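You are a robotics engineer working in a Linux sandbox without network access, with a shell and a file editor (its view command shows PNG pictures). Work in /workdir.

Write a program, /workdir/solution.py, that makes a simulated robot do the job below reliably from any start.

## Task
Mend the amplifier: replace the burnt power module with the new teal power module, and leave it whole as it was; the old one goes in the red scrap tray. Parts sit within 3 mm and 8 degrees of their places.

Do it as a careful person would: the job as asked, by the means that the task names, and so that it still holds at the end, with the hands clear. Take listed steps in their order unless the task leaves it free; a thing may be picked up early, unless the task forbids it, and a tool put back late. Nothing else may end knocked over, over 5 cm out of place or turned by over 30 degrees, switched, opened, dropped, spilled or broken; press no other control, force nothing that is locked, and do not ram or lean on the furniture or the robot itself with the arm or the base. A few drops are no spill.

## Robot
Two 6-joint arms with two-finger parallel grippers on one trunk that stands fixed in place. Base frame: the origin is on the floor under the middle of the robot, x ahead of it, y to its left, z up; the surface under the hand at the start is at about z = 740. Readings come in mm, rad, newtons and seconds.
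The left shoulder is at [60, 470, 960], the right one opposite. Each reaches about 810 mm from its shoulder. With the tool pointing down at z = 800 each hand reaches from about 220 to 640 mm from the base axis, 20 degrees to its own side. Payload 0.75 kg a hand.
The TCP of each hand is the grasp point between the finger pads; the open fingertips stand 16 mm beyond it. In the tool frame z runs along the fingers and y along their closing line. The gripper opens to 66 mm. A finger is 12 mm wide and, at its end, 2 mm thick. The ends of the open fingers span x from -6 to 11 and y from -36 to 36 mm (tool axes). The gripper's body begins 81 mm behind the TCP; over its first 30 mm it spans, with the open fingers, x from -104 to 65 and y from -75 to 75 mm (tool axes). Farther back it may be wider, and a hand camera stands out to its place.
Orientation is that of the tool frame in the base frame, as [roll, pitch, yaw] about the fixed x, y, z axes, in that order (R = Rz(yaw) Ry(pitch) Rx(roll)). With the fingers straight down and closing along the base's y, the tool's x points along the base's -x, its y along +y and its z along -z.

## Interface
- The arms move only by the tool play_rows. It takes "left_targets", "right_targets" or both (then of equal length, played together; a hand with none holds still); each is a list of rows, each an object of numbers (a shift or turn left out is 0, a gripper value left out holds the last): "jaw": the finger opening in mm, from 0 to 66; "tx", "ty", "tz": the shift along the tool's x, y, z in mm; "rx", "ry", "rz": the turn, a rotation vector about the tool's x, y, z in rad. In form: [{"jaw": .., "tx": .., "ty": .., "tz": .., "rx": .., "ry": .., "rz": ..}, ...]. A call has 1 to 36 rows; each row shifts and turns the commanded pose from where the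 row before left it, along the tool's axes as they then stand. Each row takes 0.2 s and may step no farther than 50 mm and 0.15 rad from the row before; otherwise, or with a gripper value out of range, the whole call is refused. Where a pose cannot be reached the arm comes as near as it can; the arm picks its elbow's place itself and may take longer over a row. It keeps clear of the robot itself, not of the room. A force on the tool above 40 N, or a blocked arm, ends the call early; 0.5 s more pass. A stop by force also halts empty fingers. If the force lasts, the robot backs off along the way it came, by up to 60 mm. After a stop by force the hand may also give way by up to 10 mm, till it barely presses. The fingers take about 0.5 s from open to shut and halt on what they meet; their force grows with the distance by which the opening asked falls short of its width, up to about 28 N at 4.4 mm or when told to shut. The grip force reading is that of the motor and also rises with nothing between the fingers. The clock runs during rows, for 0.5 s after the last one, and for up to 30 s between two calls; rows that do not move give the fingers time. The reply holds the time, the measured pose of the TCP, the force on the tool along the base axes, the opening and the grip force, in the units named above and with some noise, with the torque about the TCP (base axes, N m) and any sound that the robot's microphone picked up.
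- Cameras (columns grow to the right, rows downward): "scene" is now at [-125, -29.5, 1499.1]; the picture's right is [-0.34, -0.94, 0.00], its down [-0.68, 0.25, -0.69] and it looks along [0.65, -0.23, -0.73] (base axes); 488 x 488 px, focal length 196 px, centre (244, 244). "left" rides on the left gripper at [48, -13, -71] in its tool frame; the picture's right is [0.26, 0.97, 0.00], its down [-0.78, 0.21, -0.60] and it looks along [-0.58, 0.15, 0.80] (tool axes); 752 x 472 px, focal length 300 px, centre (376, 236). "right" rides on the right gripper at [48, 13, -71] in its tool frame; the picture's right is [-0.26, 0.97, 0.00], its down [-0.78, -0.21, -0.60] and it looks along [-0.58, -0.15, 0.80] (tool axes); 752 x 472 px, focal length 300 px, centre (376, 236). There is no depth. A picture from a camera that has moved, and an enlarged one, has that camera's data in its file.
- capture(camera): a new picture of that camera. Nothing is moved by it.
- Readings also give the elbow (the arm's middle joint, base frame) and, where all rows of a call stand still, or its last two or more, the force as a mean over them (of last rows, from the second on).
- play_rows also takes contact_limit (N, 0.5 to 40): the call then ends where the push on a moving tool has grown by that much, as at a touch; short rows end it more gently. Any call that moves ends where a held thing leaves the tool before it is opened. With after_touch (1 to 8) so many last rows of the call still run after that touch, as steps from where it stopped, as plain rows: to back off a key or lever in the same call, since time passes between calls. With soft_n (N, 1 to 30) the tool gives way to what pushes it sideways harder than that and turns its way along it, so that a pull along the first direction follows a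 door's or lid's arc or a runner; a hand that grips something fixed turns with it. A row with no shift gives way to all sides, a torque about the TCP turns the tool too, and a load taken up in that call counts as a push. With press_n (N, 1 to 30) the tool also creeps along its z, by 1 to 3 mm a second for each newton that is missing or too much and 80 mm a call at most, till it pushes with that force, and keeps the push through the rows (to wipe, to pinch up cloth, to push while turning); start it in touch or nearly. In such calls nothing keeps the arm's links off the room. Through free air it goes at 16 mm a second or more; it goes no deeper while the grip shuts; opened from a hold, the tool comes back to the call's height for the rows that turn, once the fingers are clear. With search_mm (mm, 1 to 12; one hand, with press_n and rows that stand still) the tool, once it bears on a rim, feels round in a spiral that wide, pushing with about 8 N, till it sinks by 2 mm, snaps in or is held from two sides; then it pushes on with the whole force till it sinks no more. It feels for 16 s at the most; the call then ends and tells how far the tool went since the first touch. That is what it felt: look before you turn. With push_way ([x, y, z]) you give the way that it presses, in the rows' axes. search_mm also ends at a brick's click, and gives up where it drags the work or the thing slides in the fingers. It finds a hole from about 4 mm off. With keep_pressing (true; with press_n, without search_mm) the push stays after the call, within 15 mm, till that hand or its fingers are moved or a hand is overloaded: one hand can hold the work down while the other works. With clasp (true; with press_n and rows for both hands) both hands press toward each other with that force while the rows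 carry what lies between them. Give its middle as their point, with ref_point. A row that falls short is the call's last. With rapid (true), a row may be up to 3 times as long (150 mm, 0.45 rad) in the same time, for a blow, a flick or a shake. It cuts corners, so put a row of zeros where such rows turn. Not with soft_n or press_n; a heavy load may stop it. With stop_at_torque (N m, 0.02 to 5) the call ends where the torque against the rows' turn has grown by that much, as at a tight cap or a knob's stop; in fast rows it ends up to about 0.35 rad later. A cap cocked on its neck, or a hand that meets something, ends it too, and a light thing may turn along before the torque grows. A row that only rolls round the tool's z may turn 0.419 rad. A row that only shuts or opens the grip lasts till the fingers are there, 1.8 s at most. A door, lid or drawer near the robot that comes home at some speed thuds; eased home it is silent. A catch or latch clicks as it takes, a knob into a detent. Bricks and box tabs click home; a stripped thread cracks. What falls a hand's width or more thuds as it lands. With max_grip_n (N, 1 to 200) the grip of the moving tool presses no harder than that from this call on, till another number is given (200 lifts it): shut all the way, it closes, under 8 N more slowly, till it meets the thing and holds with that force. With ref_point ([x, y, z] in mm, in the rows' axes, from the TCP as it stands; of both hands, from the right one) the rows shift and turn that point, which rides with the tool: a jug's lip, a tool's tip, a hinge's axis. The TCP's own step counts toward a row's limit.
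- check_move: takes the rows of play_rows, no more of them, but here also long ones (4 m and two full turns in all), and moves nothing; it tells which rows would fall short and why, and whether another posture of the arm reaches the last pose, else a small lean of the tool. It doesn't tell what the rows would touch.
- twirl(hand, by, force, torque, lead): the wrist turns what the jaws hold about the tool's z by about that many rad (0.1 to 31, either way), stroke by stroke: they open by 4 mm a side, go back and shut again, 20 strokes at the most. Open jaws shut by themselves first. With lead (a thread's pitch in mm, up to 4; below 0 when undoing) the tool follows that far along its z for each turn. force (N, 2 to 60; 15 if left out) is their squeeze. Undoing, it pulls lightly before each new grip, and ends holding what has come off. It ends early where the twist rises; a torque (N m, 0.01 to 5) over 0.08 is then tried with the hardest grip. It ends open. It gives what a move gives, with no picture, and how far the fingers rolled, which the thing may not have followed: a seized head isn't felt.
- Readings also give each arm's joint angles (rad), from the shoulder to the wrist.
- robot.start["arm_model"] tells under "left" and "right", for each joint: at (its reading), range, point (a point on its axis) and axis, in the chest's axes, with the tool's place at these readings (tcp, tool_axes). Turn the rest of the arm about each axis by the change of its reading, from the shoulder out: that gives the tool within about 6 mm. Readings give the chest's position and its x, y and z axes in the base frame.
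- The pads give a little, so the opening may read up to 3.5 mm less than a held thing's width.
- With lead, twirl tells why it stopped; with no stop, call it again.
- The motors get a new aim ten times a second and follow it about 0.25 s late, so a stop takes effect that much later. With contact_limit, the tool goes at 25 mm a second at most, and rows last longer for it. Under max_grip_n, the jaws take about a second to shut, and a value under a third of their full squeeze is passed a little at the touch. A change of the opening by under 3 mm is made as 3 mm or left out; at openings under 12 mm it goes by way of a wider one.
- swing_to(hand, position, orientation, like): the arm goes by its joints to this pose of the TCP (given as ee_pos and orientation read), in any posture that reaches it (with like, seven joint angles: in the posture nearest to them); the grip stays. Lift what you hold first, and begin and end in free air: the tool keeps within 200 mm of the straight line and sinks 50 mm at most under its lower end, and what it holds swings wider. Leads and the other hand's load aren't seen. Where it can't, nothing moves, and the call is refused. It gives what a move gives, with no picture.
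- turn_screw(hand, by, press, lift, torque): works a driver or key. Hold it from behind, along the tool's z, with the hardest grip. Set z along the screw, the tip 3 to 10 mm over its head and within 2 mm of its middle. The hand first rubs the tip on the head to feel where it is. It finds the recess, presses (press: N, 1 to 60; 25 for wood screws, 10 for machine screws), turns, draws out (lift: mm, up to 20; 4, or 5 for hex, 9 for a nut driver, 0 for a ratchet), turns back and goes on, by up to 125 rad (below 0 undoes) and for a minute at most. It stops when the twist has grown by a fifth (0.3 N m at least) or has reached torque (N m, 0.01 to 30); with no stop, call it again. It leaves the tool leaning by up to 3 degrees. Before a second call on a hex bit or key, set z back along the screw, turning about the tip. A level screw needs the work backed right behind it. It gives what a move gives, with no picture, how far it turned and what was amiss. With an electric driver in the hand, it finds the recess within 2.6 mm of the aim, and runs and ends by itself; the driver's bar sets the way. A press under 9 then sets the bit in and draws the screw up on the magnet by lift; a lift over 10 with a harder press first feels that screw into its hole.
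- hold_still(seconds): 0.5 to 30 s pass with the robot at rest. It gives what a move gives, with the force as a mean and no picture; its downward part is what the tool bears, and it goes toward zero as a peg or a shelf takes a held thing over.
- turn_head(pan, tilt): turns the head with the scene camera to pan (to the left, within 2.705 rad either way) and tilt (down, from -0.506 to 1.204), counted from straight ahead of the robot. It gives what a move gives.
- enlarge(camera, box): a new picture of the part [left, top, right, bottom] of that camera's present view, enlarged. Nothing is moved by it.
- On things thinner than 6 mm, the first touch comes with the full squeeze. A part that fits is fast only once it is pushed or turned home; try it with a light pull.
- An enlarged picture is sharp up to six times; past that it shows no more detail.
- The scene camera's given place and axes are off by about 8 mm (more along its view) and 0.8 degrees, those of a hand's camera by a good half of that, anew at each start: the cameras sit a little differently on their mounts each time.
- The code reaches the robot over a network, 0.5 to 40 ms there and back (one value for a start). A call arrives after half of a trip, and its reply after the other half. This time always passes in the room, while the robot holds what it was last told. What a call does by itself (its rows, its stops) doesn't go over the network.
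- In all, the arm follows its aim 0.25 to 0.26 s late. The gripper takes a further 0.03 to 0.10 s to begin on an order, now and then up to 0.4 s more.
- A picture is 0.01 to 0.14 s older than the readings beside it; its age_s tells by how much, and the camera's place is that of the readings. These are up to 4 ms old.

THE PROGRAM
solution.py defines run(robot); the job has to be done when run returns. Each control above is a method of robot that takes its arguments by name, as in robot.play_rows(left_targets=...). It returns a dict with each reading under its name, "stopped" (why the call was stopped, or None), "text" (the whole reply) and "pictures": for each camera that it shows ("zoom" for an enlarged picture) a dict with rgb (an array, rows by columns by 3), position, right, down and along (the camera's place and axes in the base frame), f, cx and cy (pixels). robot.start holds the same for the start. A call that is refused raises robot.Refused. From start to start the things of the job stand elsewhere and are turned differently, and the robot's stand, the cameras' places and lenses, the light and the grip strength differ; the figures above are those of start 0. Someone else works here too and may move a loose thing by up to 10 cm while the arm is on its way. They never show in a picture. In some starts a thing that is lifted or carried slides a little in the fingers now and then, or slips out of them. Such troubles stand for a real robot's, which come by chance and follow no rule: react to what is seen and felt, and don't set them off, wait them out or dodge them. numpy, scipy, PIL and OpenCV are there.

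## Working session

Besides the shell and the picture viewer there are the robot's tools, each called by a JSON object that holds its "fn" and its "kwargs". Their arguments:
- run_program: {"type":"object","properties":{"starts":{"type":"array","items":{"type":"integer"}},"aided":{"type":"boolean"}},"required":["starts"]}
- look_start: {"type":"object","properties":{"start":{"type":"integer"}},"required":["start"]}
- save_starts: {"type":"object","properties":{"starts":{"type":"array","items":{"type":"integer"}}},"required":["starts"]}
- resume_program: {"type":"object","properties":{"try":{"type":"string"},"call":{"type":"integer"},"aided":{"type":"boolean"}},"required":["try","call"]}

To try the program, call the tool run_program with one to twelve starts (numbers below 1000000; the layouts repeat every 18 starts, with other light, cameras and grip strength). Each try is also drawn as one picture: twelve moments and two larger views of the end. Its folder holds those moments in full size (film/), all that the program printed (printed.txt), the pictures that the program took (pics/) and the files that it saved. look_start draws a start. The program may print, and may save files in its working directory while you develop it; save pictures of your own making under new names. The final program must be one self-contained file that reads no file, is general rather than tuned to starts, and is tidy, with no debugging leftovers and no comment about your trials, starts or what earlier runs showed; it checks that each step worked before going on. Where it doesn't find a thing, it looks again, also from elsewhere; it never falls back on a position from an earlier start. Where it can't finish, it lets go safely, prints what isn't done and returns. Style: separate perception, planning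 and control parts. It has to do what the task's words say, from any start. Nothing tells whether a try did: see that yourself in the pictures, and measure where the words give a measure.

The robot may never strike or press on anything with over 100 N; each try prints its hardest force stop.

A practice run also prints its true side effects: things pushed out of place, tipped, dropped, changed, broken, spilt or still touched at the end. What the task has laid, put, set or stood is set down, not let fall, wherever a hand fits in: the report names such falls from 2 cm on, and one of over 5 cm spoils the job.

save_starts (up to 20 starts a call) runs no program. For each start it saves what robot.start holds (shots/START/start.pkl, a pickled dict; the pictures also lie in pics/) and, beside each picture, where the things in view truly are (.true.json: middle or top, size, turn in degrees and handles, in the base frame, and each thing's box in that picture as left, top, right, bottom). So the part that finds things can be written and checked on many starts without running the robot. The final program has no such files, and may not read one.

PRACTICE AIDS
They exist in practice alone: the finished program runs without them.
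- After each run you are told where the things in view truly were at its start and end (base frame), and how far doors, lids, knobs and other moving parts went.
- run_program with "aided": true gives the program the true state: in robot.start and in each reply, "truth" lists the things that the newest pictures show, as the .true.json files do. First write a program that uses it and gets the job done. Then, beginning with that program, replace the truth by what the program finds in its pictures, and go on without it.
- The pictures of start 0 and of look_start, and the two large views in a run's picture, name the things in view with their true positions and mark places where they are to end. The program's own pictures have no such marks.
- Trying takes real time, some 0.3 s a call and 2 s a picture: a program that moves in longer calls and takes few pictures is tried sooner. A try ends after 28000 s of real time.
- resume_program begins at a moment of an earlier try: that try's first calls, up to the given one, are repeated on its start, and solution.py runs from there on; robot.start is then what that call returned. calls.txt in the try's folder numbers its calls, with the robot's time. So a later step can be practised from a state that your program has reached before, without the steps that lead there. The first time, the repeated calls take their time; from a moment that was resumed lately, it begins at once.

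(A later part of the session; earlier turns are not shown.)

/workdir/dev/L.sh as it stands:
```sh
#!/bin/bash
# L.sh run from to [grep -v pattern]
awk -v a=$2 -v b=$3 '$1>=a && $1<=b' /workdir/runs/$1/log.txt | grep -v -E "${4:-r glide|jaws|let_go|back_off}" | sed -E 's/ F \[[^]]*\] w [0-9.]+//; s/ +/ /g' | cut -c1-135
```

```bash
cd /workdir && cat src/80*
```

```text
# ---------------------------------------------------------------------------
# Control: the job
# ---------------------------------------------------------------------------

ROUNDS = 8      # of looking and acting, for each step
UNMOVED = spread(0.4, 0.1)      # how far the case may seem to be from where it was just measured
LEFT_REST = pointing_down((280, 300, 1000), 0)
LEFT_LOOKOUTS = [pointing_down(place, 0) for place in ((330, 300, 900), (330, 200, 940))]
RIGHT_LOOKOUTS = [pointing_down(place, 0) for place in ((300, -480, 920), (330, -400, 900))]
SURVEY = [pointing_down(place, yaw) for place, yaw in (((290, -250, 980), 20), ((380, -480, 960), 90), ((300, -470, 960), 0))]
# Tool poses in the amplifier's frame, from which each arm's joints are calibrated
RIGHT_STATIONS = [pointing_down((-100, 10, 110), 0), pointing_down((-60, -90, 100), 45),
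                  pointing_down((0, -140, 100), 90), pointing_down((0, -50, 70), 90)]
LEFT_STATIONS = [pointing_down((-30, 100, 100), -70), pointing_down((-10, 70, 60), -90, -15),
                 pointing_down((-75, 40, 80), -10), pointing_down((-10, 90, 60), -90, -30)]
# The left hand's shut fingertips on the transformer; the two hands lean away from each other
BRACE = pointing_down((0, 46, -18.3), -90, -42) @ pose((-8.4, 0, -16.6))
BRACE_WAIT = shifted(BRACE, (0, 70, 80))
UNPLUGGING = grasp_of(OLD, way=0, flip=180, lean=15, spare=14)


class Job:
    """Each step looks, and tells if its goal is met; if not, it acts once."""

    def __init__(self, robot):
        self.robot, self.room, self.head = robot, Room(), Head(robot)
        self.left, self.right = Hand(robot, "left", self.room), Hand(robot, "right", self.room)
        self.snapped = set()
        self.braced = None      # the case as the left hand sees it, while that hand is at it
        self.steps = [("find the amplifier", self.get_ready),
                      ("take off the lid", lambda: self.set_aside(LID)),
                      ("take off the heat sink", lambda: self.set_aside(SINK)),
                      ("put the burnt module in the scrap tray", self.scrap),
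                      ("fit the new module", lambda: self.fit(NEW)),
                      ("refit the heat sink", lambda: self.fit(SINK)),
                      ("refit the lid", lambda: self.fit(LID))]

    def run(self):
        while self.steps and self.persist(*self.steps[0]):
            self.steps.pop(0)
        self.persist("draw the hands back", self.withdraw)
        print("Not done: " + "; ".join(name for name, _ in self.steps) if self.steps else "The amplifier is mended.")

    def persist(self, name, step):
        troubled = False
        for _ in range(ROUNDS):
            try:
                if troubled:
                    self.recover()
                troubled = False
                if step():
                    return True
            except (Trouble, self.robot.Refused) as trouble:
                print(f"{name}: {trouble}")
                troubled = True
        return False

    # Steps

    def get_ready(self):
        for hand, rest in ((self.left, LEFT_REST), (self.right, RIGHT_LOOKOUTS[0])):
            hand.arm.anchor()
            hand.arm.glide(rest)
        view = self.head.look()
        rough = next((at for at in view.places(LID) if at[2, 3] > RIM), None)
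        self.calibrate_camera(self.right, RIGHT_LOOKOUTS)
        if rough is None:
            raise Trouble("the amplifier is not seen")
        self.room.poses.update({LID: rough, CASE: rough @ inverse(LID.seated(np.eye(4)))})
        self.room.update(LID, self.right.calibrate_joints(LID, rough, RIGHT_STATIONS))
        case = self.room.poses[CASE]
        self.room.poses.update({part: part.seated(case) for part in (SINK, OLD)})
        self.head.correct(rough, self.room.poses[LID])
        view.place = self.head.place
        self.head.map_mat(view)
        for thing in (CASE, LID):
            view.hide(thing, self.room.poses[thing])
        for thing in (TRAY, NEW, CARRIER):
            for at in itertools.islice(view.places(thing), 1):
                self.room.poses[thing] = at
                view.hide(thing, at)
        foot = view.backdrop(((case[0, 3] + 70, -540), (case[0, 3] + 380, 240)))
        if foot:
            self.room.add_backdrop(*foot)
        return True

    def set_aside(self, part):
        self.observe(part)
        if self.room.is_aside(part):
            return True
        self.pick(part)
        self.park()

    def scrap(self):
        hand, room = self.right, self.room
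        case = room.poses[CASE]
        if room.is_home(OLD):
            self.prepare_brace()
        self.observe(OLD)
        if not room.is_home(OLD):
            self.end_brace()
            self.look_round(OLD)
            if TRAY in room.poses and room.is_in(OLD, TRAY):
                return True
        elif self.braced is None or not is_near(case, room.poses[CASE], 6, 4):
            raise Trouble("the amplifier has been moved")
        self.pick(OLD)
        floor = self.observe(TRAY) @ flat(0, 0, OLD.height - TRAY_DEPTH)
        at = hand.first_reachable(handy_twin(floor @ flat(0, 0, 0, k * np.pi / 4), hand.grip) for k in (0, -1, -2, 1))
        hand.travel(raised(at, 45) @ inverse(hand.grip))
        hand.check_grip()
        hand.confirm(TRAY)
        hand.lower_onto(at)

    def fit(self, part):
        if part in self.snapped:
            self.observe(part)
            if self.room.is_home(part, 2.5, 4):
                return True
            self.snapped.remove(part)
        ready = part is not LID or self.room.is_aside(LID)
        if ready:
            self.gauge_case(part)
        self.observe(part)
        if part is NEW:
            self.look_round(part)
        self.pick(part)
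        seat = plan_seat(self.room, self.right.chain, part, self.right.grasp)
        if ready and seat is not None:
            self.seat(part, seat)
        else:
            self.park()

    def withdraw(self):
        self.recover()
        self.right.travel(RIGHT_LOOKOUTS[0])
        return True

    # Looking

    def calibrate_camera(self, hand, lookouts):
        for lookout in lookouts:
            hand.travel(lookout)
            if hand.calibrate_camera():
                return
        raise Trouble("the fingers are not seen")

    def guesses(self, thing):
        """Where to look for a thing: where it was, where the head sees it, where the hand sees it from above."""
        if thing in self.room.poses:
            yield self.room.poses[thing]
        self.right.travel(RIGHT_LOOKOUTS[0])
        yield from self.head.look().places(thing)
        for station in SURVEY:
            self.right.travel(station)
            yield from self.right.look(thing).places(thing)

    def observe(self, thing):
        """Go and measure where a thing is."""
        hand, room = self.right, self.room
        if thing in PARTS and thing is not LID and room.is_home(thing):
            self.observe(CASE)
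            with contextlib.suppress(Trouble):
                return hand.confirm(thing)
        for guess in self.guesses(thing):
            for viewpoint in itertools.islice(plan_viewpoints(room, hand.chain, hand.points, guess, 10 + thing.half[1] / 2), 2):
                hand.travel(viewpoint)
                at = hand.look(thing).spot(thing, guess)
                if at is not None:
                    room.update(thing, level(at) if tilt_of(at) < 0.08 else at)
                    return room.poses[thing]
        raise Trouble(f"{thing.name} is not found")

    def look_round(self, thing):
        """Note where the thing's neighbours are now."""
        here = self.room.poses[thing]
        for other in (TRAY, CARRIER):
            was = self.room.poses.get(other, flat(*here[:2, 3], other.levels[0]))
            if np.linalg.norm((was - here)[:2, 3]) < 120 + other.half[1]:
                at = self.right.look(other).spot(other, was)
                if at is not None and not is_near(at, was, 10, 5):
                    self.room.update(other, level(at))

    def gauge_case(self, part):
        """A part in the hand hides much of the case, so measure that beforehand; for the lid,
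        which hides it all, from where the hand will then be."""
        hand, case = self.right, self.observe(CASE)
        if part is LID:
            grasp = plan_grasp(self.room, hand.chain, LID)
            seat = plan_seat(self.room, hand.chain, LID, grasp)
            if seat is not None:
                hand.travel(raised(case @ seat @ grasp.tool, 12))
                hand.confirm(CASE, slack=UNMOVED)

    # Handling

    def pick(self, part):
        hand, plugged = self.right, self.room.is_home(part)
        hand.close_on(part, UNPLUGGING if self.braced is not None else plan_grasp(self.room, hand.chain, part))
        start = hand.arm.tool
        if self.braced is not None:
            self.brace()
            hand.unplug(48)
            self.end_brace()
        elif plugged:
            hand.unplug()
        hand.lift(start)

    def park(self):
        """Set the held part down on bare mat, or else where it was taken."""
        hand = self.right
        self.head.map_mat(self.head.look())
        places = plan_parking(self.room, hand.chain, hand.held, hand.grip, self.head.grid, self.head.bare)
        at = hand.first_reachable(itertools.chain(places, [hand.origin]))
        hand.travel(raised(at, 25) @ inverse(hand.grip))
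        hand.check_grip()
        hand.lower_onto(at)

    def seat(self, part, seat):
        hand, room = self.right, self.room

        def goal(above):
            return raised(room.poses[CASE] @ seat, part.entry + above) @ inverse(hand.grip)

        for _ in range(2):
            hand.travel(goal(25))
            for above, within in ((20, FAIR), (8, FINE)):
                hand.arm.glide(goal(above), pace=8)
                hand.arm.settle(goal(above), within)
                hand.check_grip()
                if part is not LID and above > 10:
                    hand.confirm(CASE, slack=UNMOVED)
            hand.arm.settle(goal(7))
            if hand.push_home(room.poses[CASE] @ seat):
                self.snapped.add(part)
                return hand.let_go()
            hand.arm.relax()
            hand.unplug()
        raise Trouble(f"{part.name} does not go home")

    def prepare_brace(self):
        self.right.travel(RIGHT_LOOKOUTS[0])
        self.calibrate_camera(self.left, LEFT_LOOKOUTS)
        self.braced = self.left.calibrate_joints(CASE, self.room.poses[CASE], LEFT_STATIONS)
        self.left.arm.glide(self.braced @ BRACE_WAIT)
        self.left.arm.jaws(0)

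    def brace(self):
        arm, goal = self.left.arm, self.braced @ BRACE
        arm.glide(raised(goal, 30), pace=15)
        arm.settle(raised(goal, 30), FAIR)
        arm.glide(raised(goal, 5), pace=6)
        for force in (2, 6, 12, 18):
            arm.lean(goal, -force)
        if abs(arm.tool[2, 3] - goal[2, 3]) > 9:
            raise Trouble("the left hand does not find the transformer")

    def end_brace(self):
        if self.braced is not None:
            arm = self.left.arm
            arm.relax()
            arm.glide(raised(arm.tool, 25), self.braced @ BRACE_WAIT, pace=15)
            arm.glide(LEFT_REST)
            self.braced = None

    def recover(self):
        """Get both hands empty and into free air."""
        hand = self.right
        if hand.is_holding and is_near(hand.load, hand.held.seated(self.room.poses[CASE]), 8, 8):
            hand.let_go()
        self.end_brace()
        if hand.is_holding:
            hand.arm.glide(cruising(self.room, hand.points, hand.arm.tool), pace=10)
            hand.arm.anchor()
            with contextlib.suppress(Trouble):
                self.park()
        if hand.is_holding:
            hand.set_down()
        elif hand.held:
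            self.room.poses[hand.held] = flat(*hand.load[:2, 3], hand.held.levels[0], yaw_of(hand.load))
            hand.held = None
        if hand.grasp:
            hand.back_off()
        hand.arm.glide(cruising(self.room, hand.points, hand.arm.tool))
        hand.arm.anchor()


def run(robot):
    Job(robot).run()
```

```bash
cd /workdir && cat src/60* src/70*
```

```text
# ---------------------------------------------------------------------------
# Control: one arm
# ---------------------------------------------------------------------------

SHOULDER = 1
SLACK = np.radians([0.08, 0, 0.15, 0.08, 0.08, 0.1])         # how far a moving joint trails its aim
SHOULDER_LAG = {1: np.radians([0.05, -0.4]), -1: np.radians([-1.5, -2.8])}   # likewise, near and far
SAG = np.radians([0, 0, -0.45, 0, 0.05, 0])
NEAR_AND_FAR = (290, 560)
STIFFNESS = np.array([200, 260, 330, 80, 100, 30]) * 1e3     # N mm / rad
FINE = spread((0.5, 0.5, 2.0), (0.7, 0.7, 0.4))              # how near a hand has to get to its goal
FAIR = spread((1.5, 1.5, 3), 1.0)


class Arm:
    """Moves a hand along straight lines. The joints are soft and stick, so each is aimed beyond
    its goal by the lag that it has shown when moving that way."""

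    def __init__(self, robot, side):
        self.robot, self.side = robot, side
        self.chain = Chain(robot.start["arm_model"][side], np.round(robot.start["chest position"]))
        self.offsets = np.zeros(6)      # true joint angles less the read ones
        self.way = np.ones(6)
        self.trim = {1: np.zeros(6), -1: np.zeros(6)}
        self.sounds = []
        self._note(robot.start)
        self.aim = self.angles.copy()

    def _note(self, reply):
        def reading(name):
            return np.array(reply[f"{self.side}_{name}"], float)

        self.read_pose = pose(reading("ee_pos"), Rotation.from_euler("xyz", reading("orientation")).as_rotvec())
        self.angles = reading("joint angles")[self.chain.moving]
        self.angles = self.angles_at(self.read_pose)
        self.opening, self.force = float(reading("gripper_width")), reading("contact_force")
        self.stopped = reply["stopped"]
        if reply.get("heard"):
            self.sounds.append(str(reply["heard"]))

    def angles_at(self, read_pose):
        angles = self.chain.solve(read_pose, self.angles)
        return self.angles if angles is None else angles

    @property
    def tool(self):
        return self.chain.forward(self.angles + self.offsets)[0]

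    def _usual_lag(self, angles):
        reach = np.linalg.norm((self.chain.forward(angles)[0][:3, 3] - self.chain.points[SHOULDER])[:2])
        lag = SLACK * self.way + SAG
        lag[SHOULDER] = np.interp(reach, NEAR_AND_FAR, SHOULDER_LAG[self.way[SHOULDER]])
        return lag

    def _aim_for(self, angles, before):
        change = angles - before
        self.way = np.where(np.abs(change) > 5e-4, np.sign(change), self.way)
        return angles + self._usual_lag(angles) + self.trim[self.way[SHOULDER]]

    def _learn(self, gain):
        seen = np.clip(self.aim - self.angles - self._usual_lag(self.angles), -0.04, 0.04)
        change = gain * (seen - self.trim[self.way[SHOULDER]])
        self.trim[self.way[SHOULDER]] += change
        self.trim[-self.way[SHOULDER]] += np.where(np.arange(6) == SHOULDER, 0, change)

    def _send(self, aims, rest=0):
        """Play these joint aims, one a row."""
        rows, here = [], self.chain.forward(self.aim)[0]
        for aim in aims:
            there = self.chain.forward(aim)[0]
            size = six(inverse(here) @ there)
            parts = int(max(np.linalg.norm(size[:3]) / 48, np.linalg.norm(size[3:]) / 0.145)) + 1
            for step in between(here, there, parts):
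                rows.append(dict(zip(("tx", "ty", "tz", "rx", "ry", "rz"), six(inverse(here) @ step).tolist())))
                here = step
        rows += [{}] * rest
        for first in range(0, len(rows), 36):
            self._note(self.robot.play_rows(**{f"{self.side}_targets": rows[first:first + 36]}))
            if self.stopped:
                self.aim = self.angles.copy()
                raise Trouble(self.stopped)
        self.aim = aims[-1]

    def anchor(self):
        """Make the commanded pose a known one; the hand has to be in free air."""
        goal = self.chain.forward(self.aim)[0]
        like = np.zeros(7)
        like[self.chain.moving] = self.aim
        self._note(self.robot.swing_to(
            hand=self.side, position=goal[:3, 3].tolist(), like=like.tolist(),
            orientation=Rotation.from_matrix(goal[:3, :3]).as_euler("xyz").tolist()))

    def glide(self, *goals, pace=30, free=True):
        """Go through these poses along straight lines, by `pace` mm a row."""
        aims, here, angles = [], self.tool, self.angles
        for goal in goals:
            size = gap(goal, here)
            count = int(max(np.linalg.norm(size[:3]), np.linalg.norm(size[3:]) * 250) / pace) + 1
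            for step in between(here, goal, count):
                ahead = self.chain.solve(step, angles + self.offsets)
                if ahead is None:
                    raise Trouble("a pose is out of the arm's reach")
                aims.append(self._aim_for(ahead - self.offsets, angles))
                angles = ahead - self.offsets
            here = goal
        self._send(aims, rest=1)
        if free:
            self._learn(0.7)

    def nudge(self, goal, within=FINE, free=True):
        """One small correction, which spares the shoulder a change of direction where it can."""
        tool, jacobian = self.chain.forward(self.angles + self.offsets)
        miss, jacobian = gap(goal, tool) / within, jacobian / within[:, None]
        change = np.linalg.solve(jacobian, miss)
        if change[SHOULDER] * self.way[SHOULDER] < 0:
            jacobian[:, SHOULDER] = 0
            without = np.linalg.lstsq(jacobian, miss, rcond=None)[0]
            if np.abs(miss - jacobian @ without).max() < 0.8:
                change = without
        self._send([self._aim_for(self.angles + change, self.angles)], rest=1)
        if free:
            self._learn(0.45)

    def settle(self, goal, within=FINE, tries=8):
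        """Correct till the hand is at the goal; tells whether it got there."""
        for _ in range(tries):
            if self.is_at(goal, within):
                return True
            self.nudge(goal, within)
        return self.is_at(goal, within)

    def lean(self, goal, force):
        """Aim at the goal and add a force straight up (down, if below 0) on what stops the hand."""
        tool, jacobian = self.chain.forward(self.angles + self.offsets)
        angles = self.angles + np.linalg.solve(jacobian, gap(goal, tool))
        heading = np.linalg.solve(jacobian, np.r_[EZ * 10 * np.sign(force), 0, 0, 0])
        self._send([self._aim_for(angles, angles - heading) + jacobian[2] * force / STIFFNESS], rest=1)

    def relax(self):
        """Stop pushing: the shoulder's friction then holds the hand where it is."""
        aims = [self._aim_for(self.angles, self.angles - way * 0.01 * np.eye(6)[SHOULDER]) for way in (-1, 1)]
        self._send([np.mean(aims, 0) - SLACK * self.way])

    def is_at(self, goal, within):
        return bool(np.all(np.abs(gap(goal, self.tool)) < within))

    def heard(self, sound):
        return any(sound in words for words in self.sounds)

    def jaws(self, opening):
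        self._note(self.robot.play_rows(**{f"{self.side}_targets": [{"jaw": float(opening)}]}))


# ---------------------------------------------------------------------------
# Control: a hand with its camera and its load
# ---------------------------------------------------------------------------

class Hand:
    def __init__(self, robot, side, room):
        self.arm = Arm(robot, side)
        self.eye = Eye(robot, self.arm)
        self.chain, self.room = self.arm.chain, room
        self.held = self.grasp = self.origin = None     # the held thing, how it is held and where it was taken
        self.grip = np.eye(4)       # the held thing's pose in the tool's frame

    @property
    def load(self):
        """The held thing's pose in the room."""
        return self.arm.tool @ self.grip

    @property
    def points(self):
        points = hand_points(round(self.arm.opening))
        return np.vstack([points, carry(self.grip, wire(self.held.corners, 20))]) if self.held else points

    def travel(self, goal):
        route = plan_route(self.room, self.chain, self.points, self.arm.tool, goal)
        if route is None:
            raise Trouble("there is no free way for the hand")
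        self.arm.glide(*route)

    def first_reachable(self, places):
        """The first of these poses in which the held thing can be set down."""
        for at in places:
            tool = at @ inverse(self.grip)
            if (is_workable(self.room, self.chain, hand_points(self.grasp.opening), raised(tool, 4), 2)
                    and plan_route(self.room, self.chain, self.points, self.arm.tool, raised(tool, 25)) is not None):
                return at
        raise Trouble(f"there is no place within reach for {self.held.name}")

    def look(self, thing, at=None):
        """A view in which all else that is known hides the thing; a close one if its pose is given."""
        view = self.eye.look(None if at is None else carry(at, 1.4 * thing.corners + np.sign(thing.corners) * 8))
        for other, there in self.room.poses.items():
            if other is not thing:
                view.hide(other, there)
        if self.held and self.held is not thing:
            view.hide(self.held, self.load)
        return view

    def calibrate_camera(self):
        views = []
        for opening in (30, 66):
            self.arm.jaws(opening)
            views.append((self.eye.look().picture, self.arm.opening))
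        return self.eye.fit_mount(views)

    def calibrate_joints(self, thing, at, stations):
        """Look at a thing of known height from these poses in its frame; gives its pose."""
        sightings, height = [], at[2, 3]
        self.arm.offsets = np.zeros(6)
        for station in stations:
            if is_workable(self.room, self.chain, self.points, at @ station, 10):
                self.travel(at @ station)
                seen = self.look(thing).spot(thing, at, slack=spread(4, 1) if sightings else spread(12, 2.5))
                if seen is not None:
                    sightings.append((self.arm.angles, inverse(self.arm.tool) @ seen))
                    self.arm.offsets, at, miss = fit_offsets(self.chain, sightings, height)
        if len(sightings) < 3 or miss > 4:
            self.arm.offsets = np.zeros(6)
            raise Trouble(f"{thing.name} was not seen at one place from several sides")
        return at

    def confirm(self, thing, mm=10, degrees=12, slack=None):
        """Take a close look at a thing that should be where it was."""
        was = self.room.poses[thing]
        at = self.look(thing, was).spot(thing, was, 0, slack)
        if at is None or not is_near(at, was, mm, degrees):
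            raise Trouble(f"{thing.name} is no longer seen where it was")
        self.room.update(thing, level(at) if tilt_of(at) < 0.08 else at)
        return self.room.poses[thing]

    @property
    def is_holding(self):
        return self.held is not None and self.arm.opening > self.grasp.width - 6

    def check_grip(self):
        """See how the held thing sits in the fingers; it may have slid towards their tips."""
        if not self.is_holding:
            raise Trouble(f"{self.held.name} has left the fingers")
        axes = np.abs(self.grip[:3, :3]).T
        play = spread(axes @ (2, 0.5, 2), axes @ (1, 4, 1))
        view, fits = self.look(self.held, self.load), []
        for slide in (0, 5, 10, 15):
            guess = self.arm.tool @ pose((0, 0, slide)) @ self.grip
            fits.append(view.locate(self.held, guess, play, 2 * play + spread(1, 1)))
            if fits[-1].share > CERTAIN:
                break
        fit = max(fits, key=lambda fit: fit.share)
        if fit.share < SURE:
            raise Trouble(f"{self.held.name} is not seen in the fingers")
        self.grip = inverse(self.arm.tool) @ fit.pose

    def close_on(self, thing, grasp):
        back = pose((0, 0, -HOVER))
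        self.arm.jaws(grasp.opening)
        self.travel(self.room.poses[thing] @ grasp.tool @ back)
        goal = self.confirm(thing) @ grasp.tool
        self.arm.settle(goal @ back, FAIR)
        self.arm.glide(goal, pace=10)
        self.arm.settle(goal)
        at = self.confirm(thing, 5, 8)
        self.arm.settle(at @ grasp.tool)
        self.grasp, self.grip = grasp, inverse(self.arm.tool) @ at
        self.arm.jaws(0)
        if not -4.5 < self.arm.opening - grasp.width < 2:
            raise Trouble(f"the fingers did not close on {thing.name}")
        self.held, self.origin = thing, self.room.poses.pop(thing)

    def unplug(self, limit=24):
        """Pull harder by degrees till the held thing comes loose."""
        start = self.arm.tool
        self.arm.sounds.clear()
        for force in range(3, limit + 1, 3):
            self.arm.lean(start, force)
            if self.arm.heard("pop") or self.arm.tool[2, 3] > start[2, 3] + 8:
                return
        raise Trouble(f"{self.held.name} does not come loose")

    def lift(self, start):
        self.arm.glide(raised(start, 25), cruising(self.room, self.points, raised(start, 40)), pace=10)
        self.check_grip()

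    def lower_onto(self, at):
        goal = at @ inverse(self.grip)
        self.arm.settle(raised(goal, 20), FAIR)
        self.arm.glide(raised(goal, 5), pace=6)
        for force in (2, 5, 8):
            self.arm.lean(goal, -force)
        if self.load[2, 3] > at[2, 3] + 9:
            raise Trouble(f"something lies under {self.held.name}")
        self.let_go()

    def set_down(self):
        """Lower the load right where it is till it rests on something, and let go."""
        start, drop = self.arm.tool, 0
        while start[2, 3] - self.arm.tool[2, 3] > drop - 5.5:
            drop += 3
            self.arm.lean(raised(start, -drop), -2)
        self.let_go()

    def push_home(self, seat):
        """Feed the held thing down into its seat: steer till it has entered, and press harder while
        it does not move. Tells whether it went in."""
        self.arm.sounds.clear()
        force, steer, height = 1, np.zeros(3), self.load[2, 3] - seat[2, 3]
        while force < (32 if height < self.held.entry - 3 else 20):
            self.arm.lean(shifted(seat, steer + EZ * max(height - 3, 0)) @ inverse(self.grip), -force)
            if self.arm.heard("snap"):
                return True
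            off = (self.load - seat)[:3, 3]
            force, height = force + 3 * (height - off[2] < 0.8), off[2]
            if height > self.held.entry - 3:
                steer[:2] = np.clip(steer[:2] - 0.7 * off[:2], -3, 3)
        return force >= 32

    def let_go(self):
        self.arm.relax()
        self.room.poses[self.held], self.held = self.load, None
        self.back_off()

    def back_off(self):
        self.arm.jaws(self.grasp.opening)
        self.grasp = None
        self.arm.glide(self.arm.tool @ pose((0, 0, -HOVER)), pace=12)
```

```bash
cd /workdir && cat src/40* src/45* src/50*
```

```text
# ---------------------------------------------------------------------------
# Perception: finding things
# ---------------------------------------------------------------------------

CELL = 2.5                  # of top views
PAPER = (0.2, 0.12, 0.11)   # its tint
LIKELY, SURE, CERTAIN = 0.45, 0.7, 0.88     # shares of a model's edges that are seen
LABEL = label_shape()
BENCH = ((200, -630), (660, 170))           # where things may lie


def tints(rgb):
    log = np.log(rgb + 8.0)
    return log[..., [0, 2]] - log[..., 1:2]


def mat_tint(picture):
    """The commonest tint of a picture's lighter parts."""
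    green = picture.plain[..., 1]
    values = tints(picture.plain)[green > 0.6 * np.percentile(green, 80)]
    counts, reds, blues = np.histogram2d(*values.T, bins=60, range=[(-0.7, 0.5), (-0.9, 0.3)])
    red, blue = np.unravel_index(cv2.GaussianBlur(counts, (0, 0), 1).argmax(), counts.shape)
    return np.median(values[np.abs(values - (reds[red], blues[blue])).max(1) < 0.07], 0)


@functools.lru_cache(maxsize=None)
def outline_kernel(half_x, half_y, yaw):
    """Rewards the inside of a turned rectangle and punishes a band round it."""
    reach = int((np.hypot(half_x, half_y) + 12) / CELL)
    x, y = np.mgrid[-reach:reach + 1, -reach:reach + 1] * CELL
    out = np.maximum(abs(x * np.cos(yaw) + y * np.sin(yaw)) - half_x, abs(y * np.cos(yaw) - x * np.sin(yaw)) - half_y)
    inside, band = out < 0, (out > 1) & (out < 10)
    return (inside / inside.sum() - band / band.sum()).astype(np.float32)


class View:
    """A picture, its camera's pose in the room, the mat's tint in it, and what hides parts of it."""

    def __init__(self, picture, place, mat, screens=()):
        self.picture, self.place, self.mat, self.screens = picture, place, mat, list(screens)

    def hide(self, thing, at):
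        self.screens.append((thing.solids, inverse(self.place) @ at))

    def locate(self, thing, guess, slack, trust=None):
        """Fit a thing near a guessed pose in the room, which may be off by `slack`."""
        prior = inverse(self.place) @ guess
        pixels = self.picture.f * slack[0] / max(np.linalg.norm(prior[:3, 3]), 50)
        blur = int(np.clip(round(pixels / 4), 2, 6))
        trust = 2 * slack if trust is None else trust
        fit = search(self.picture, thing.shape, prior @ scatter(slack, 2500), trust, self.screens, blur)
        fit.pose = self.place @ fit.seen
        if thing.browned is not None and thing.browned != self.is_browned(fit.seen):
            fit.share = 0.0
        fit.sure = fit.share > SURE and fit.count > 0.13 * len(thing.shape.data)
        return fit

    def is_browned(self, seen):
        """Whether the label of a module with this pose in the camera's frame is brown rather than white."""
        pixels = self.picture.project(carry(seen, LABEL.visible(seen, self.screens)[:, 0]))
        colours = tints(sample(self.picture.plain, pixels)) - self.mat
        return 2 * np.sum(colours[:, 0] - colours[:, 1] > 0.17) > len(pixels)

    def top_view(self, height, area):
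        """A grid over an area of a level plane: its points, their tints, and which of them are in view."""
        (x0, y0), (x1, y1) = area
        x, y = np.mgrid[x0:x1:CELL, y0:y1:CELL]
        points = np.stack([x, y, np.full_like(x, height)], -1)
        local = carry(inverse(self.place), points)
        pixels = self.picture.project(local)
        seen = self.picture.inside(pixels, 1) & (local[..., 2] > 10)
        for solids, at in self.screens:
            for solid in solids:
                seen &= ~solid.hides(inverse(at)[:3, 3], carry(inverse(at), local).reshape(-1, 3)).reshape(seen.shape)
        colours = sample(cv2.GaussianBlur(self.picture.plain, (0, 0), 0.8), pixels)
        glaring = (colours[..., :1] > 245) & (colours[..., 1:2] > 200)
        return points, np.where(glaring, PALE[:2], tints(colours) - self.mat), seen

    def candidates(self, thing, height, area, count):
        """Level poses at which the colours match the thing's outline, the likeliest first."""
        border = np.hypot(*thing.half) + 10
        points, colours, seen = self.top_view(height, (np.subtract(area[0], border), np.add(area[1], border)))
        likes = [np.exp(-0.5 * (np.linalg.norm(colours - tint[:2], axis=-1) / tint[2]) ** 4) for tint in thing.tints]
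        like = np.max(likes, 0) if likes else np.linalg.norm(colours, axis=-1) > 0.15
        like = np.where(seen, like, 0.3).astype(np.float32)
        yaws = np.radians(np.arange(-90, 90, 7.5))
        scores = np.array([cv2.filter2D(like, -1, outline_kernel(*thing.half, yaw)) for yaw in yaws])
        best = scores.max(0) * np.all((points[..., :2] > area[0]) & (points[..., :2] < area[1]), -1)
        for _ in range(count):
            cell = np.unravel_index(best.argmax(), best.shape)
            if best[cell] < 0.25:
                return
            yield flat(*points[cell], yaws[scores[(slice(None), *cell)].argmax()])
            best[np.linalg.norm(points - points[cell], axis=-1) < 1.5 * min(thing.half)] = 0

    def sightings(self, thing, area):
        """Fits of the thing in this area, the best first."""
        searches = [(spread((5, 5, 4), (1.5, 1.5, 5)), spread((15, 15, 12), (3, 3, 15)))]
        if thing.topples:
            searches += [(spread(3, (15, 20, 10)), spread((10, 10, 6), 30))]
        fits = []
        for height in thing.levels:
            for guess in self.candidates(thing, height, area, 5):
                fit = max((self.locate(thing, guess, *how) for how in searches), key=lambda fit: fit.share)
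                fit.level = height
                if abs(fit.pose[2, 3] - height) < 0.08 * np.linalg.norm(fit.seen[:3, 3]) + 10 and fit.share > LIKELY:
                    fits.append(fit)
                    if fit.sure and fit.share > CERTAIN:
                        break
        return sorted(fits, key=lambda fit: -fit.share * (1 + fit.sure))

    def places(self, thing):
        """Rough places of the thing anywhere on the bench, with the height taken as known."""
        eye = self.place[:3, 3]
        for fit in self.sightings(thing, BENCH)[:3]:
            ray = fit.pose[:3, 3] - eye
            yield flat(*(eye + ray * (fit.level - eye[2]) / ray[2]), wrap(yaw_of(fit.pose), np.pi))

    def spot(self, thing, guess, reach=140, slack=None):
        """The thing's pose, at the guessed place or round it; None if it is not seen."""
        if slack is None:
            slack = spread(3, (1.5, 1.5, 3)) if thing.seat else spread((3, 3, 0.7), (0.25, 0.25, 3))
        fits = [self.locate(thing, guess, slack, 3 * slack)]
        if reach and not (fits[0].sure and fits[0].share > CERTAIN):
            fits += self.sightings(thing, (guess[:2, 3] - reach, guess[:2, 3] + reach))
        best = max(fits, key=lambda fit: fit.share * fit.sure)
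        return twin_near(best.pose, guess) if best.sure else None

    def bare_mat(self):
        """A grid over the bench: where it shows bare mat, and where the dark grey robot is in the way."""
        points, colours, seen = self.top_view(TABLE, BENCH)
        colours = cv2.medianBlur(colours.astype(np.float32), 3)
        bare = seen & (np.linalg.norm(colours, axis=-1) < 0.13)
        light = sample(self.picture.plain[..., 1], self.picture.project(carry(inverse(self.place), points)))
        robot = (np.linalg.norm(colours - PALE[:2], axis=-1) < 0.12) & (light < 0.65 * np.median(light[bare]))
        robot = cv2.morphologyEx(robot.astype(np.uint8), cv2.MORPH_OPEN, np.ones((3, 3)))
        return points, bare, cv2.dilate(robot, np.ones((9, 9))) > 0

    def backdrop(self, area):
        """The two ends of the foot of a large pale thing that stands behind the work, if there is one."""
        points, colours, seen = self.top_view(TABLE, area)
        pale = seen & (np.linalg.norm(colours - PAPER[:2], axis=-1) < PAPER[2])
        _, labels, stats, _ = cv2.connectedComponentsWithStats(pale.astype(np.uint8))
        far = [k for k in np.unique(labels[-12:]) if k and stats[k, cv2.CC_STAT_WIDTH] * CELL > 120]
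        if not far:
            return None
        cells = points[np.isin(labels, far)][:, :2]
        hull = ConvexHull(cells)
        ends = cells[hull.simplices[hull.equations[:, 0] < -0.8]]
        lengths = np.linalg.norm(ends[:, 0] - ends[:, 1], axis=1)
        if not len(ends) or lengths.max() < 60:
            return None
        first, last = sorted(ends[lengths.argmax()], key=lambda end: end[1])
        along = unit(last - first)
        front = cells[(cells - first) @ (along[1], -along[0]) < 25]
        return first + along * ((front - first) @ along).min(), first + along * ((front - first) @ along).max()
# ---------------------------------------------------------------------------
# Perception: the cameras
# ---------------------------------------------------------------------------

def frame_round(lens, points):
    """The box of the picture that holds these points, or None if it is nearly the whole."""
    pixels = np.clip(lens.project(points), 0, lens.size)
    part = max((np.ptp(pixels, axis=0) / lens.size).max(), 0.2)
    if part > 0.8:
        return None
    half = part * lens.size / 2
    middle = np.clip((pixels.min(0) + pixels.max(0)) / 2, half, lens.size - half)
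    return [int(round(v)) for v in (*(middle - half), *(middle + half))]


class Camera:
    def __init__(self, robot, name):
        self.robot, self.name = robot, name
        self.lens = Picture(robot.start["pictures"][name])

    def picture(self, place, points=None):
        """A new picture; enlarged round these points in the room, if any are given."""
        box = None if points is None else frame_round(self.lens, carry(inverse(place), points))
        if box is None:
            return Picture(self.robot.capture(camera=self.name)["pictures"][self.name])
        return Picture(self.robot.enlarge(camera=self.name, box=box)["pictures"]["zoom"])


class Head(Camera):
    """The scene camera: it sees the whole bench, but roughly."""

    def __init__(self, robot):
        super().__init__(robot, "scene")
        self.place = self.lens.pose
        self.grid, self.bare = None, False

    def look(self):
        (x0, y0), (x1, y1) = BENCH
        picture = self.picture(self.place, corners((x0 - 20, y0 - 10, TABLE), (x1 + 20, y1 + 10, TABLE)))
        return View(picture, self.place, mat_tint(picture))

    def map_mat(self, view):
        """Note where the mat is bare; what the robot hides stays as it was last seen."""
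        self.grid, bare, hidden = view.bare_mat()
        self.bare = bare | (hidden & self.bare)

    def correct(self, seen, true):
        self.place = shifted(self.place, (true - seen)[:3, 3] * (1, 1, 0))


class Eye(Camera):
    """The camera on a hand. Its place on the hand is measured on the fingers' outlines."""

    def __init__(self, robot, arm):
        super().__init__(robot, arm.side)
        self.arm = arm
        self.mount = inverse(arm.read_pose) @ self.lens.pose
        self.mat = mat_tint(self.lens)

    def look(self, points=None):
        place = self.arm.tool @ self.mount
        fingers = (finger_solids(round(self.arm.opening)), inverse(self.mount))
        return View(self.picture(place, points), place, self.mat, [fingers])

    def fit_mount(self, views):
        """Takes (picture, opening) pairs; tells whether the fingers were seen in them."""
        given, views = inverse(self.mount), [(picture, finger_shape(opening)) for picture, opening in views]
        rough = search(*views[-1], given @ scatter(spread(5, 0.3), 4000), spread(10, 0.5), blur=5)
        fit = refine(views, rough.seen, given, spread(4, 0.3), reaches=(5, 3, 3, 2))
        if fit.share > SURE:
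            self.mount = inverse(fit.seen)
        return fit.share > SURE


def fit_offsets(chain, sightings, height):
    """From sightings (read angles, pose in the tool's frame) of one thing that lies level at a
    known height: the joints' offsets, the thing's pose, and the worst miss in mm."""
    def misses(x):
        gaps = [gap(flat(x[6], x[7], height, x[8]), chain.forward(angles + x[:6])[0] @ seen) for angles, seen in sightings]
        return np.r_[(np.array(gaps) / spread(0.6, 0.2)).ravel(), x[:6] / np.radians([0.3, 1.5, 2, 3, 3, 3])]

    first = chain.forward(sightings[0][0])[0] @ sightings[0][1]
    start = np.r_[np.zeros(6), first[:2, 3], yaw_of(first)]
    best = least_squares(misses, start, loss="soft_l1", f_scale=2.0, x_scale=[0.01] * 6 + [1, 1, 0.01])
    return best.x[:6], flat(best.x[6], best.x[7], height, best.x[8]), 0.6 * np.abs(best.fun[:-6]).max()


# ---------------------------------------------------------------------------
# Planning: the arm's kinematics
# ---------------------------------------------------------------------------

LEVER = np.array([1, 1, 1, 100, 100, 100.0])     # mm that a unit of each part of a gap counts as
DOWN = np.diag([-1.0, 1, -1, 1])


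def pointing_down(position, yaw, lean=0):
    """The tool's pose with the fingers down. At yaw 0 they close along y; they lean about that line (degrees)."""
    return flat(*position, np.radians(yaw)) @ DOWN @ pose(turn=(0, np.radians(lean), 0))


class Chain:
    """An arm's six moving joints."""

    def __init__(self, model, chest):
        self.moving = [k for k, axis in enumerate(model["axis"]) if np.any(axis)]
        self.at, self.range, axes, points = (
            np.array(model[key], float)[self.moving] for key in ("at", "range", "axis", "point"))
        self.axes, self.points = unit(axes), points + chest
        self.tool = pose(np.add(model["tcp"], chest), Rotation.from_matrix(np.transpose(model["tool_axes"])).as_rotvec())

    def forward(self, angles):
        """The tool's pose and its Jacobian."""
        link, axes, points = np.eye(4), [], []
        for axis, point, change in zip(self.axes, self.points, angles - self.at):
            axes.append(link[:3, :3] @ axis)
            points.append(carry(link, point))
            turn = pose(turn=axis * change)
            link = link @ shifted(turn, point - carry(turn, point))
        tool = link @ self.tool
        return tool, np.vstack([np.cross(axes, tool[:3, 3] - np.array(points)).T, np.transpose(axes)])

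    def solve(self, goal, angles):
        """Joint angles near the given ones that give this pose, or None."""
        for _ in range(40):
            tool, jacobian = self.forward(angles)
            miss = gap(goal, tool)
            if np.abs(miss * LEVER).max() < 0.005:
                return angles if np.all((angles > self.range[:, 0]) & (angles < self.range[:, 1])) else None
            step = np.linalg.lstsq(jacobian, miss, rcond=None)[0]
            angles = angles + step / max(1.0, np.abs(step).max() / 0.3)
        return None

    def ease(self, goal):
        """How freely the arm moves at this pose (mm/rad): little if it is stretched, folded or at a joint's end."""
        angles = self.solve(goal, self.at)
        if angles is None or np.abs(angles[:, None] - self.range).min() < 0.06:
            return 0.0
        return np.linalg.svd(self.forward(angles)[1] * LEVER[:, None], compute_uv=False).min()
```

```bash
cd /workdir && dev/L.sh runs/030_start83 185 216 | cut -c1-230; ls runs/030_start83; cat dev/t44.py; cat dev/replay.py
```

```text
calls.txt
film
film.png
log.txt
pics
printed.txt
solution.py
tape.pkl
import sys,time,numpy as np
from replay import replay
import dl
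for run,n in (('028_start63',215),('028_start63',243),('028_start66',101)):
    m=replay(run,n,own=True); job=m.Dbg.job; room=job.room; h=job.right; chain=h.chain
    goal=m.raised(m.SINK.seated(room.poses[m.CASE]),35)@m.inverse(h.grip) if '63' in run else room.poses[m.OLD]@m.UNPLUGGING.tool@m.pose((0,0,-35))
    t=time.time(); r=dl.plan_route(room,chain,h.points,h.arm.tool,goal); print(time.time()-t,m._t(h.arm.tool),[m._t(x) for x in r])
"""replay a try offline with the present sources: replay(run, upto) -> namespace"""
import glob,sys,io
def replay(name,upto=10**9,hook=None,out='/workdir/tmp/replay.txt',own=False):
    src=open(f'/workdir/runs/{name}/solution.py').read() if own else ''.join(open(f).read()+'\n\n' for f in sorted(glob.glob('/workdir/src/*.py')))+open('/workdir/dev/harness.py').read()
    import types; m=types.ModuleType('sol'); sys.modules['sol']=m; g=m.__dict__; exec(compile(src,'sol','exec'),g)
    g['Dbg'].hook=hook
    class Stop:
        Refused=type('Refused',(Exception,),{})
        def __bool__(s): return False
        def __getattr__(s,n): raise SystemExit('stop')
    try: g['run'](Stop(),f'/workdir/runs/{name}',upto,out)
    except SystemExit as e: print('replay:',e)
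    return mawk: fatal: cannot open file `/workdir/runs/runs/030_start83/log.txt' for reading: No such file or directory
```

```bash
cd /workdir && dev/L.sh 030_start83 185 216 | cut -c1-230; cat runs/030_start83/printed.txt | tail -30 | cut -c1-300
```

```text
 185 spot heat sink [579.5 -340.8 738.4 y-0.1 t0.3] (1.0, 250) 1 true(580 -336 750 y0 t0)
 185 pick heat sink
 185 grasp[0.0 2.8 21.5 y90.0 t0.0] w40 o54 True
 185 close_on heat sink grasp[0.0 2.8 21.5 y90.0 t0.0] w40 o54 True
 188 spot heat sink [579.7 -340.4 738.4 y-0.2 t0.1] (0.99, 292) 1 true(580 -336 750 y0 t0)
 189 r settle [580.6 -338.2 794.2 y89.6 t0.2] miss -0.8 0.6 0.7 0.1 0.2 0.2 True
 197 r settle [579.6 -337.4 759.6 y89.7 t0.3] miss 0.1 -0.2 0.3 0.0 -0.3 0.1 True
 198 spot heat sink [579.5 -340.6 738.1 y-0.3 t0.1] (0.93, 283) 1 true(580 -336 750 y0 t0)
 198 r settle [579.6 -337.4 759.6 y89.7 t0.3] miss -0.1 -0.4 0.0 0.0 -0.3 0.0 True
 199 lift T[581.0 -337.8 759.5 y89.8 t0.3]
 201 grip 0.1 -0.2 0.1 0.3 -0.4 0.1 load [580.5 -342.0 819.4 y-0.3 t0.2] true(580 -337 831 y0 t0)
 201 seat heat sink [0.0 -28.0 -27.6 y0.0 t0.0]
 202 !! glide Trouble('stopped in row 6 (right hand): the held thing left the tool; the commanded pose is now the measured one')
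 202 recover
 202 end_brace
 206 fit heat sink
 206 gauge_case heat sink
 206 observe amplifier
 208 spot amplifier [359.0 -31.9 799.9 y0.5 t0.1] (0.96, 266) 1 true(351 -30 770 y1 t0)
 208 observe heat sink
 210 spot heat sink [505.6 -276.3 739.0 y-5.7 t0.3] (1.0, 268) 6 true(505 -272 750 y-5 t0)
 210 pick heat sink
 210 !! plan_grasp Trouble('the fingers cannot get at the heat sink')
 210 recover
 210 end_brace
 212 fit heat sink
 212 gauge_case heat sink
 212 observe amplifier
 214 spot amplifier [358.8 -32.0 799.6 y0.5 t0.1] (0.96, 267) 1 true(351 -30 770 y1 t0)
 214 observe heat sink
 216 spot heat sink [505.8 -276.5 739.1 y-5.6 t0.3] (0.99, 280) 1 true(505 -272 750 y-5 t0)
 216 pick heat sink
 216 !! plan_grasp Trouble('the fingers cannot get at the heat sink')
 216 recover
 216 end_brace
refit the heat sink: stopped in row 6 (right hand): the held thing left the tool; the commanded pose is now the measured one
refit the heat sink: the fingers cannot get at the heat sink
Not done: refit the heat sink; refit the lid
```

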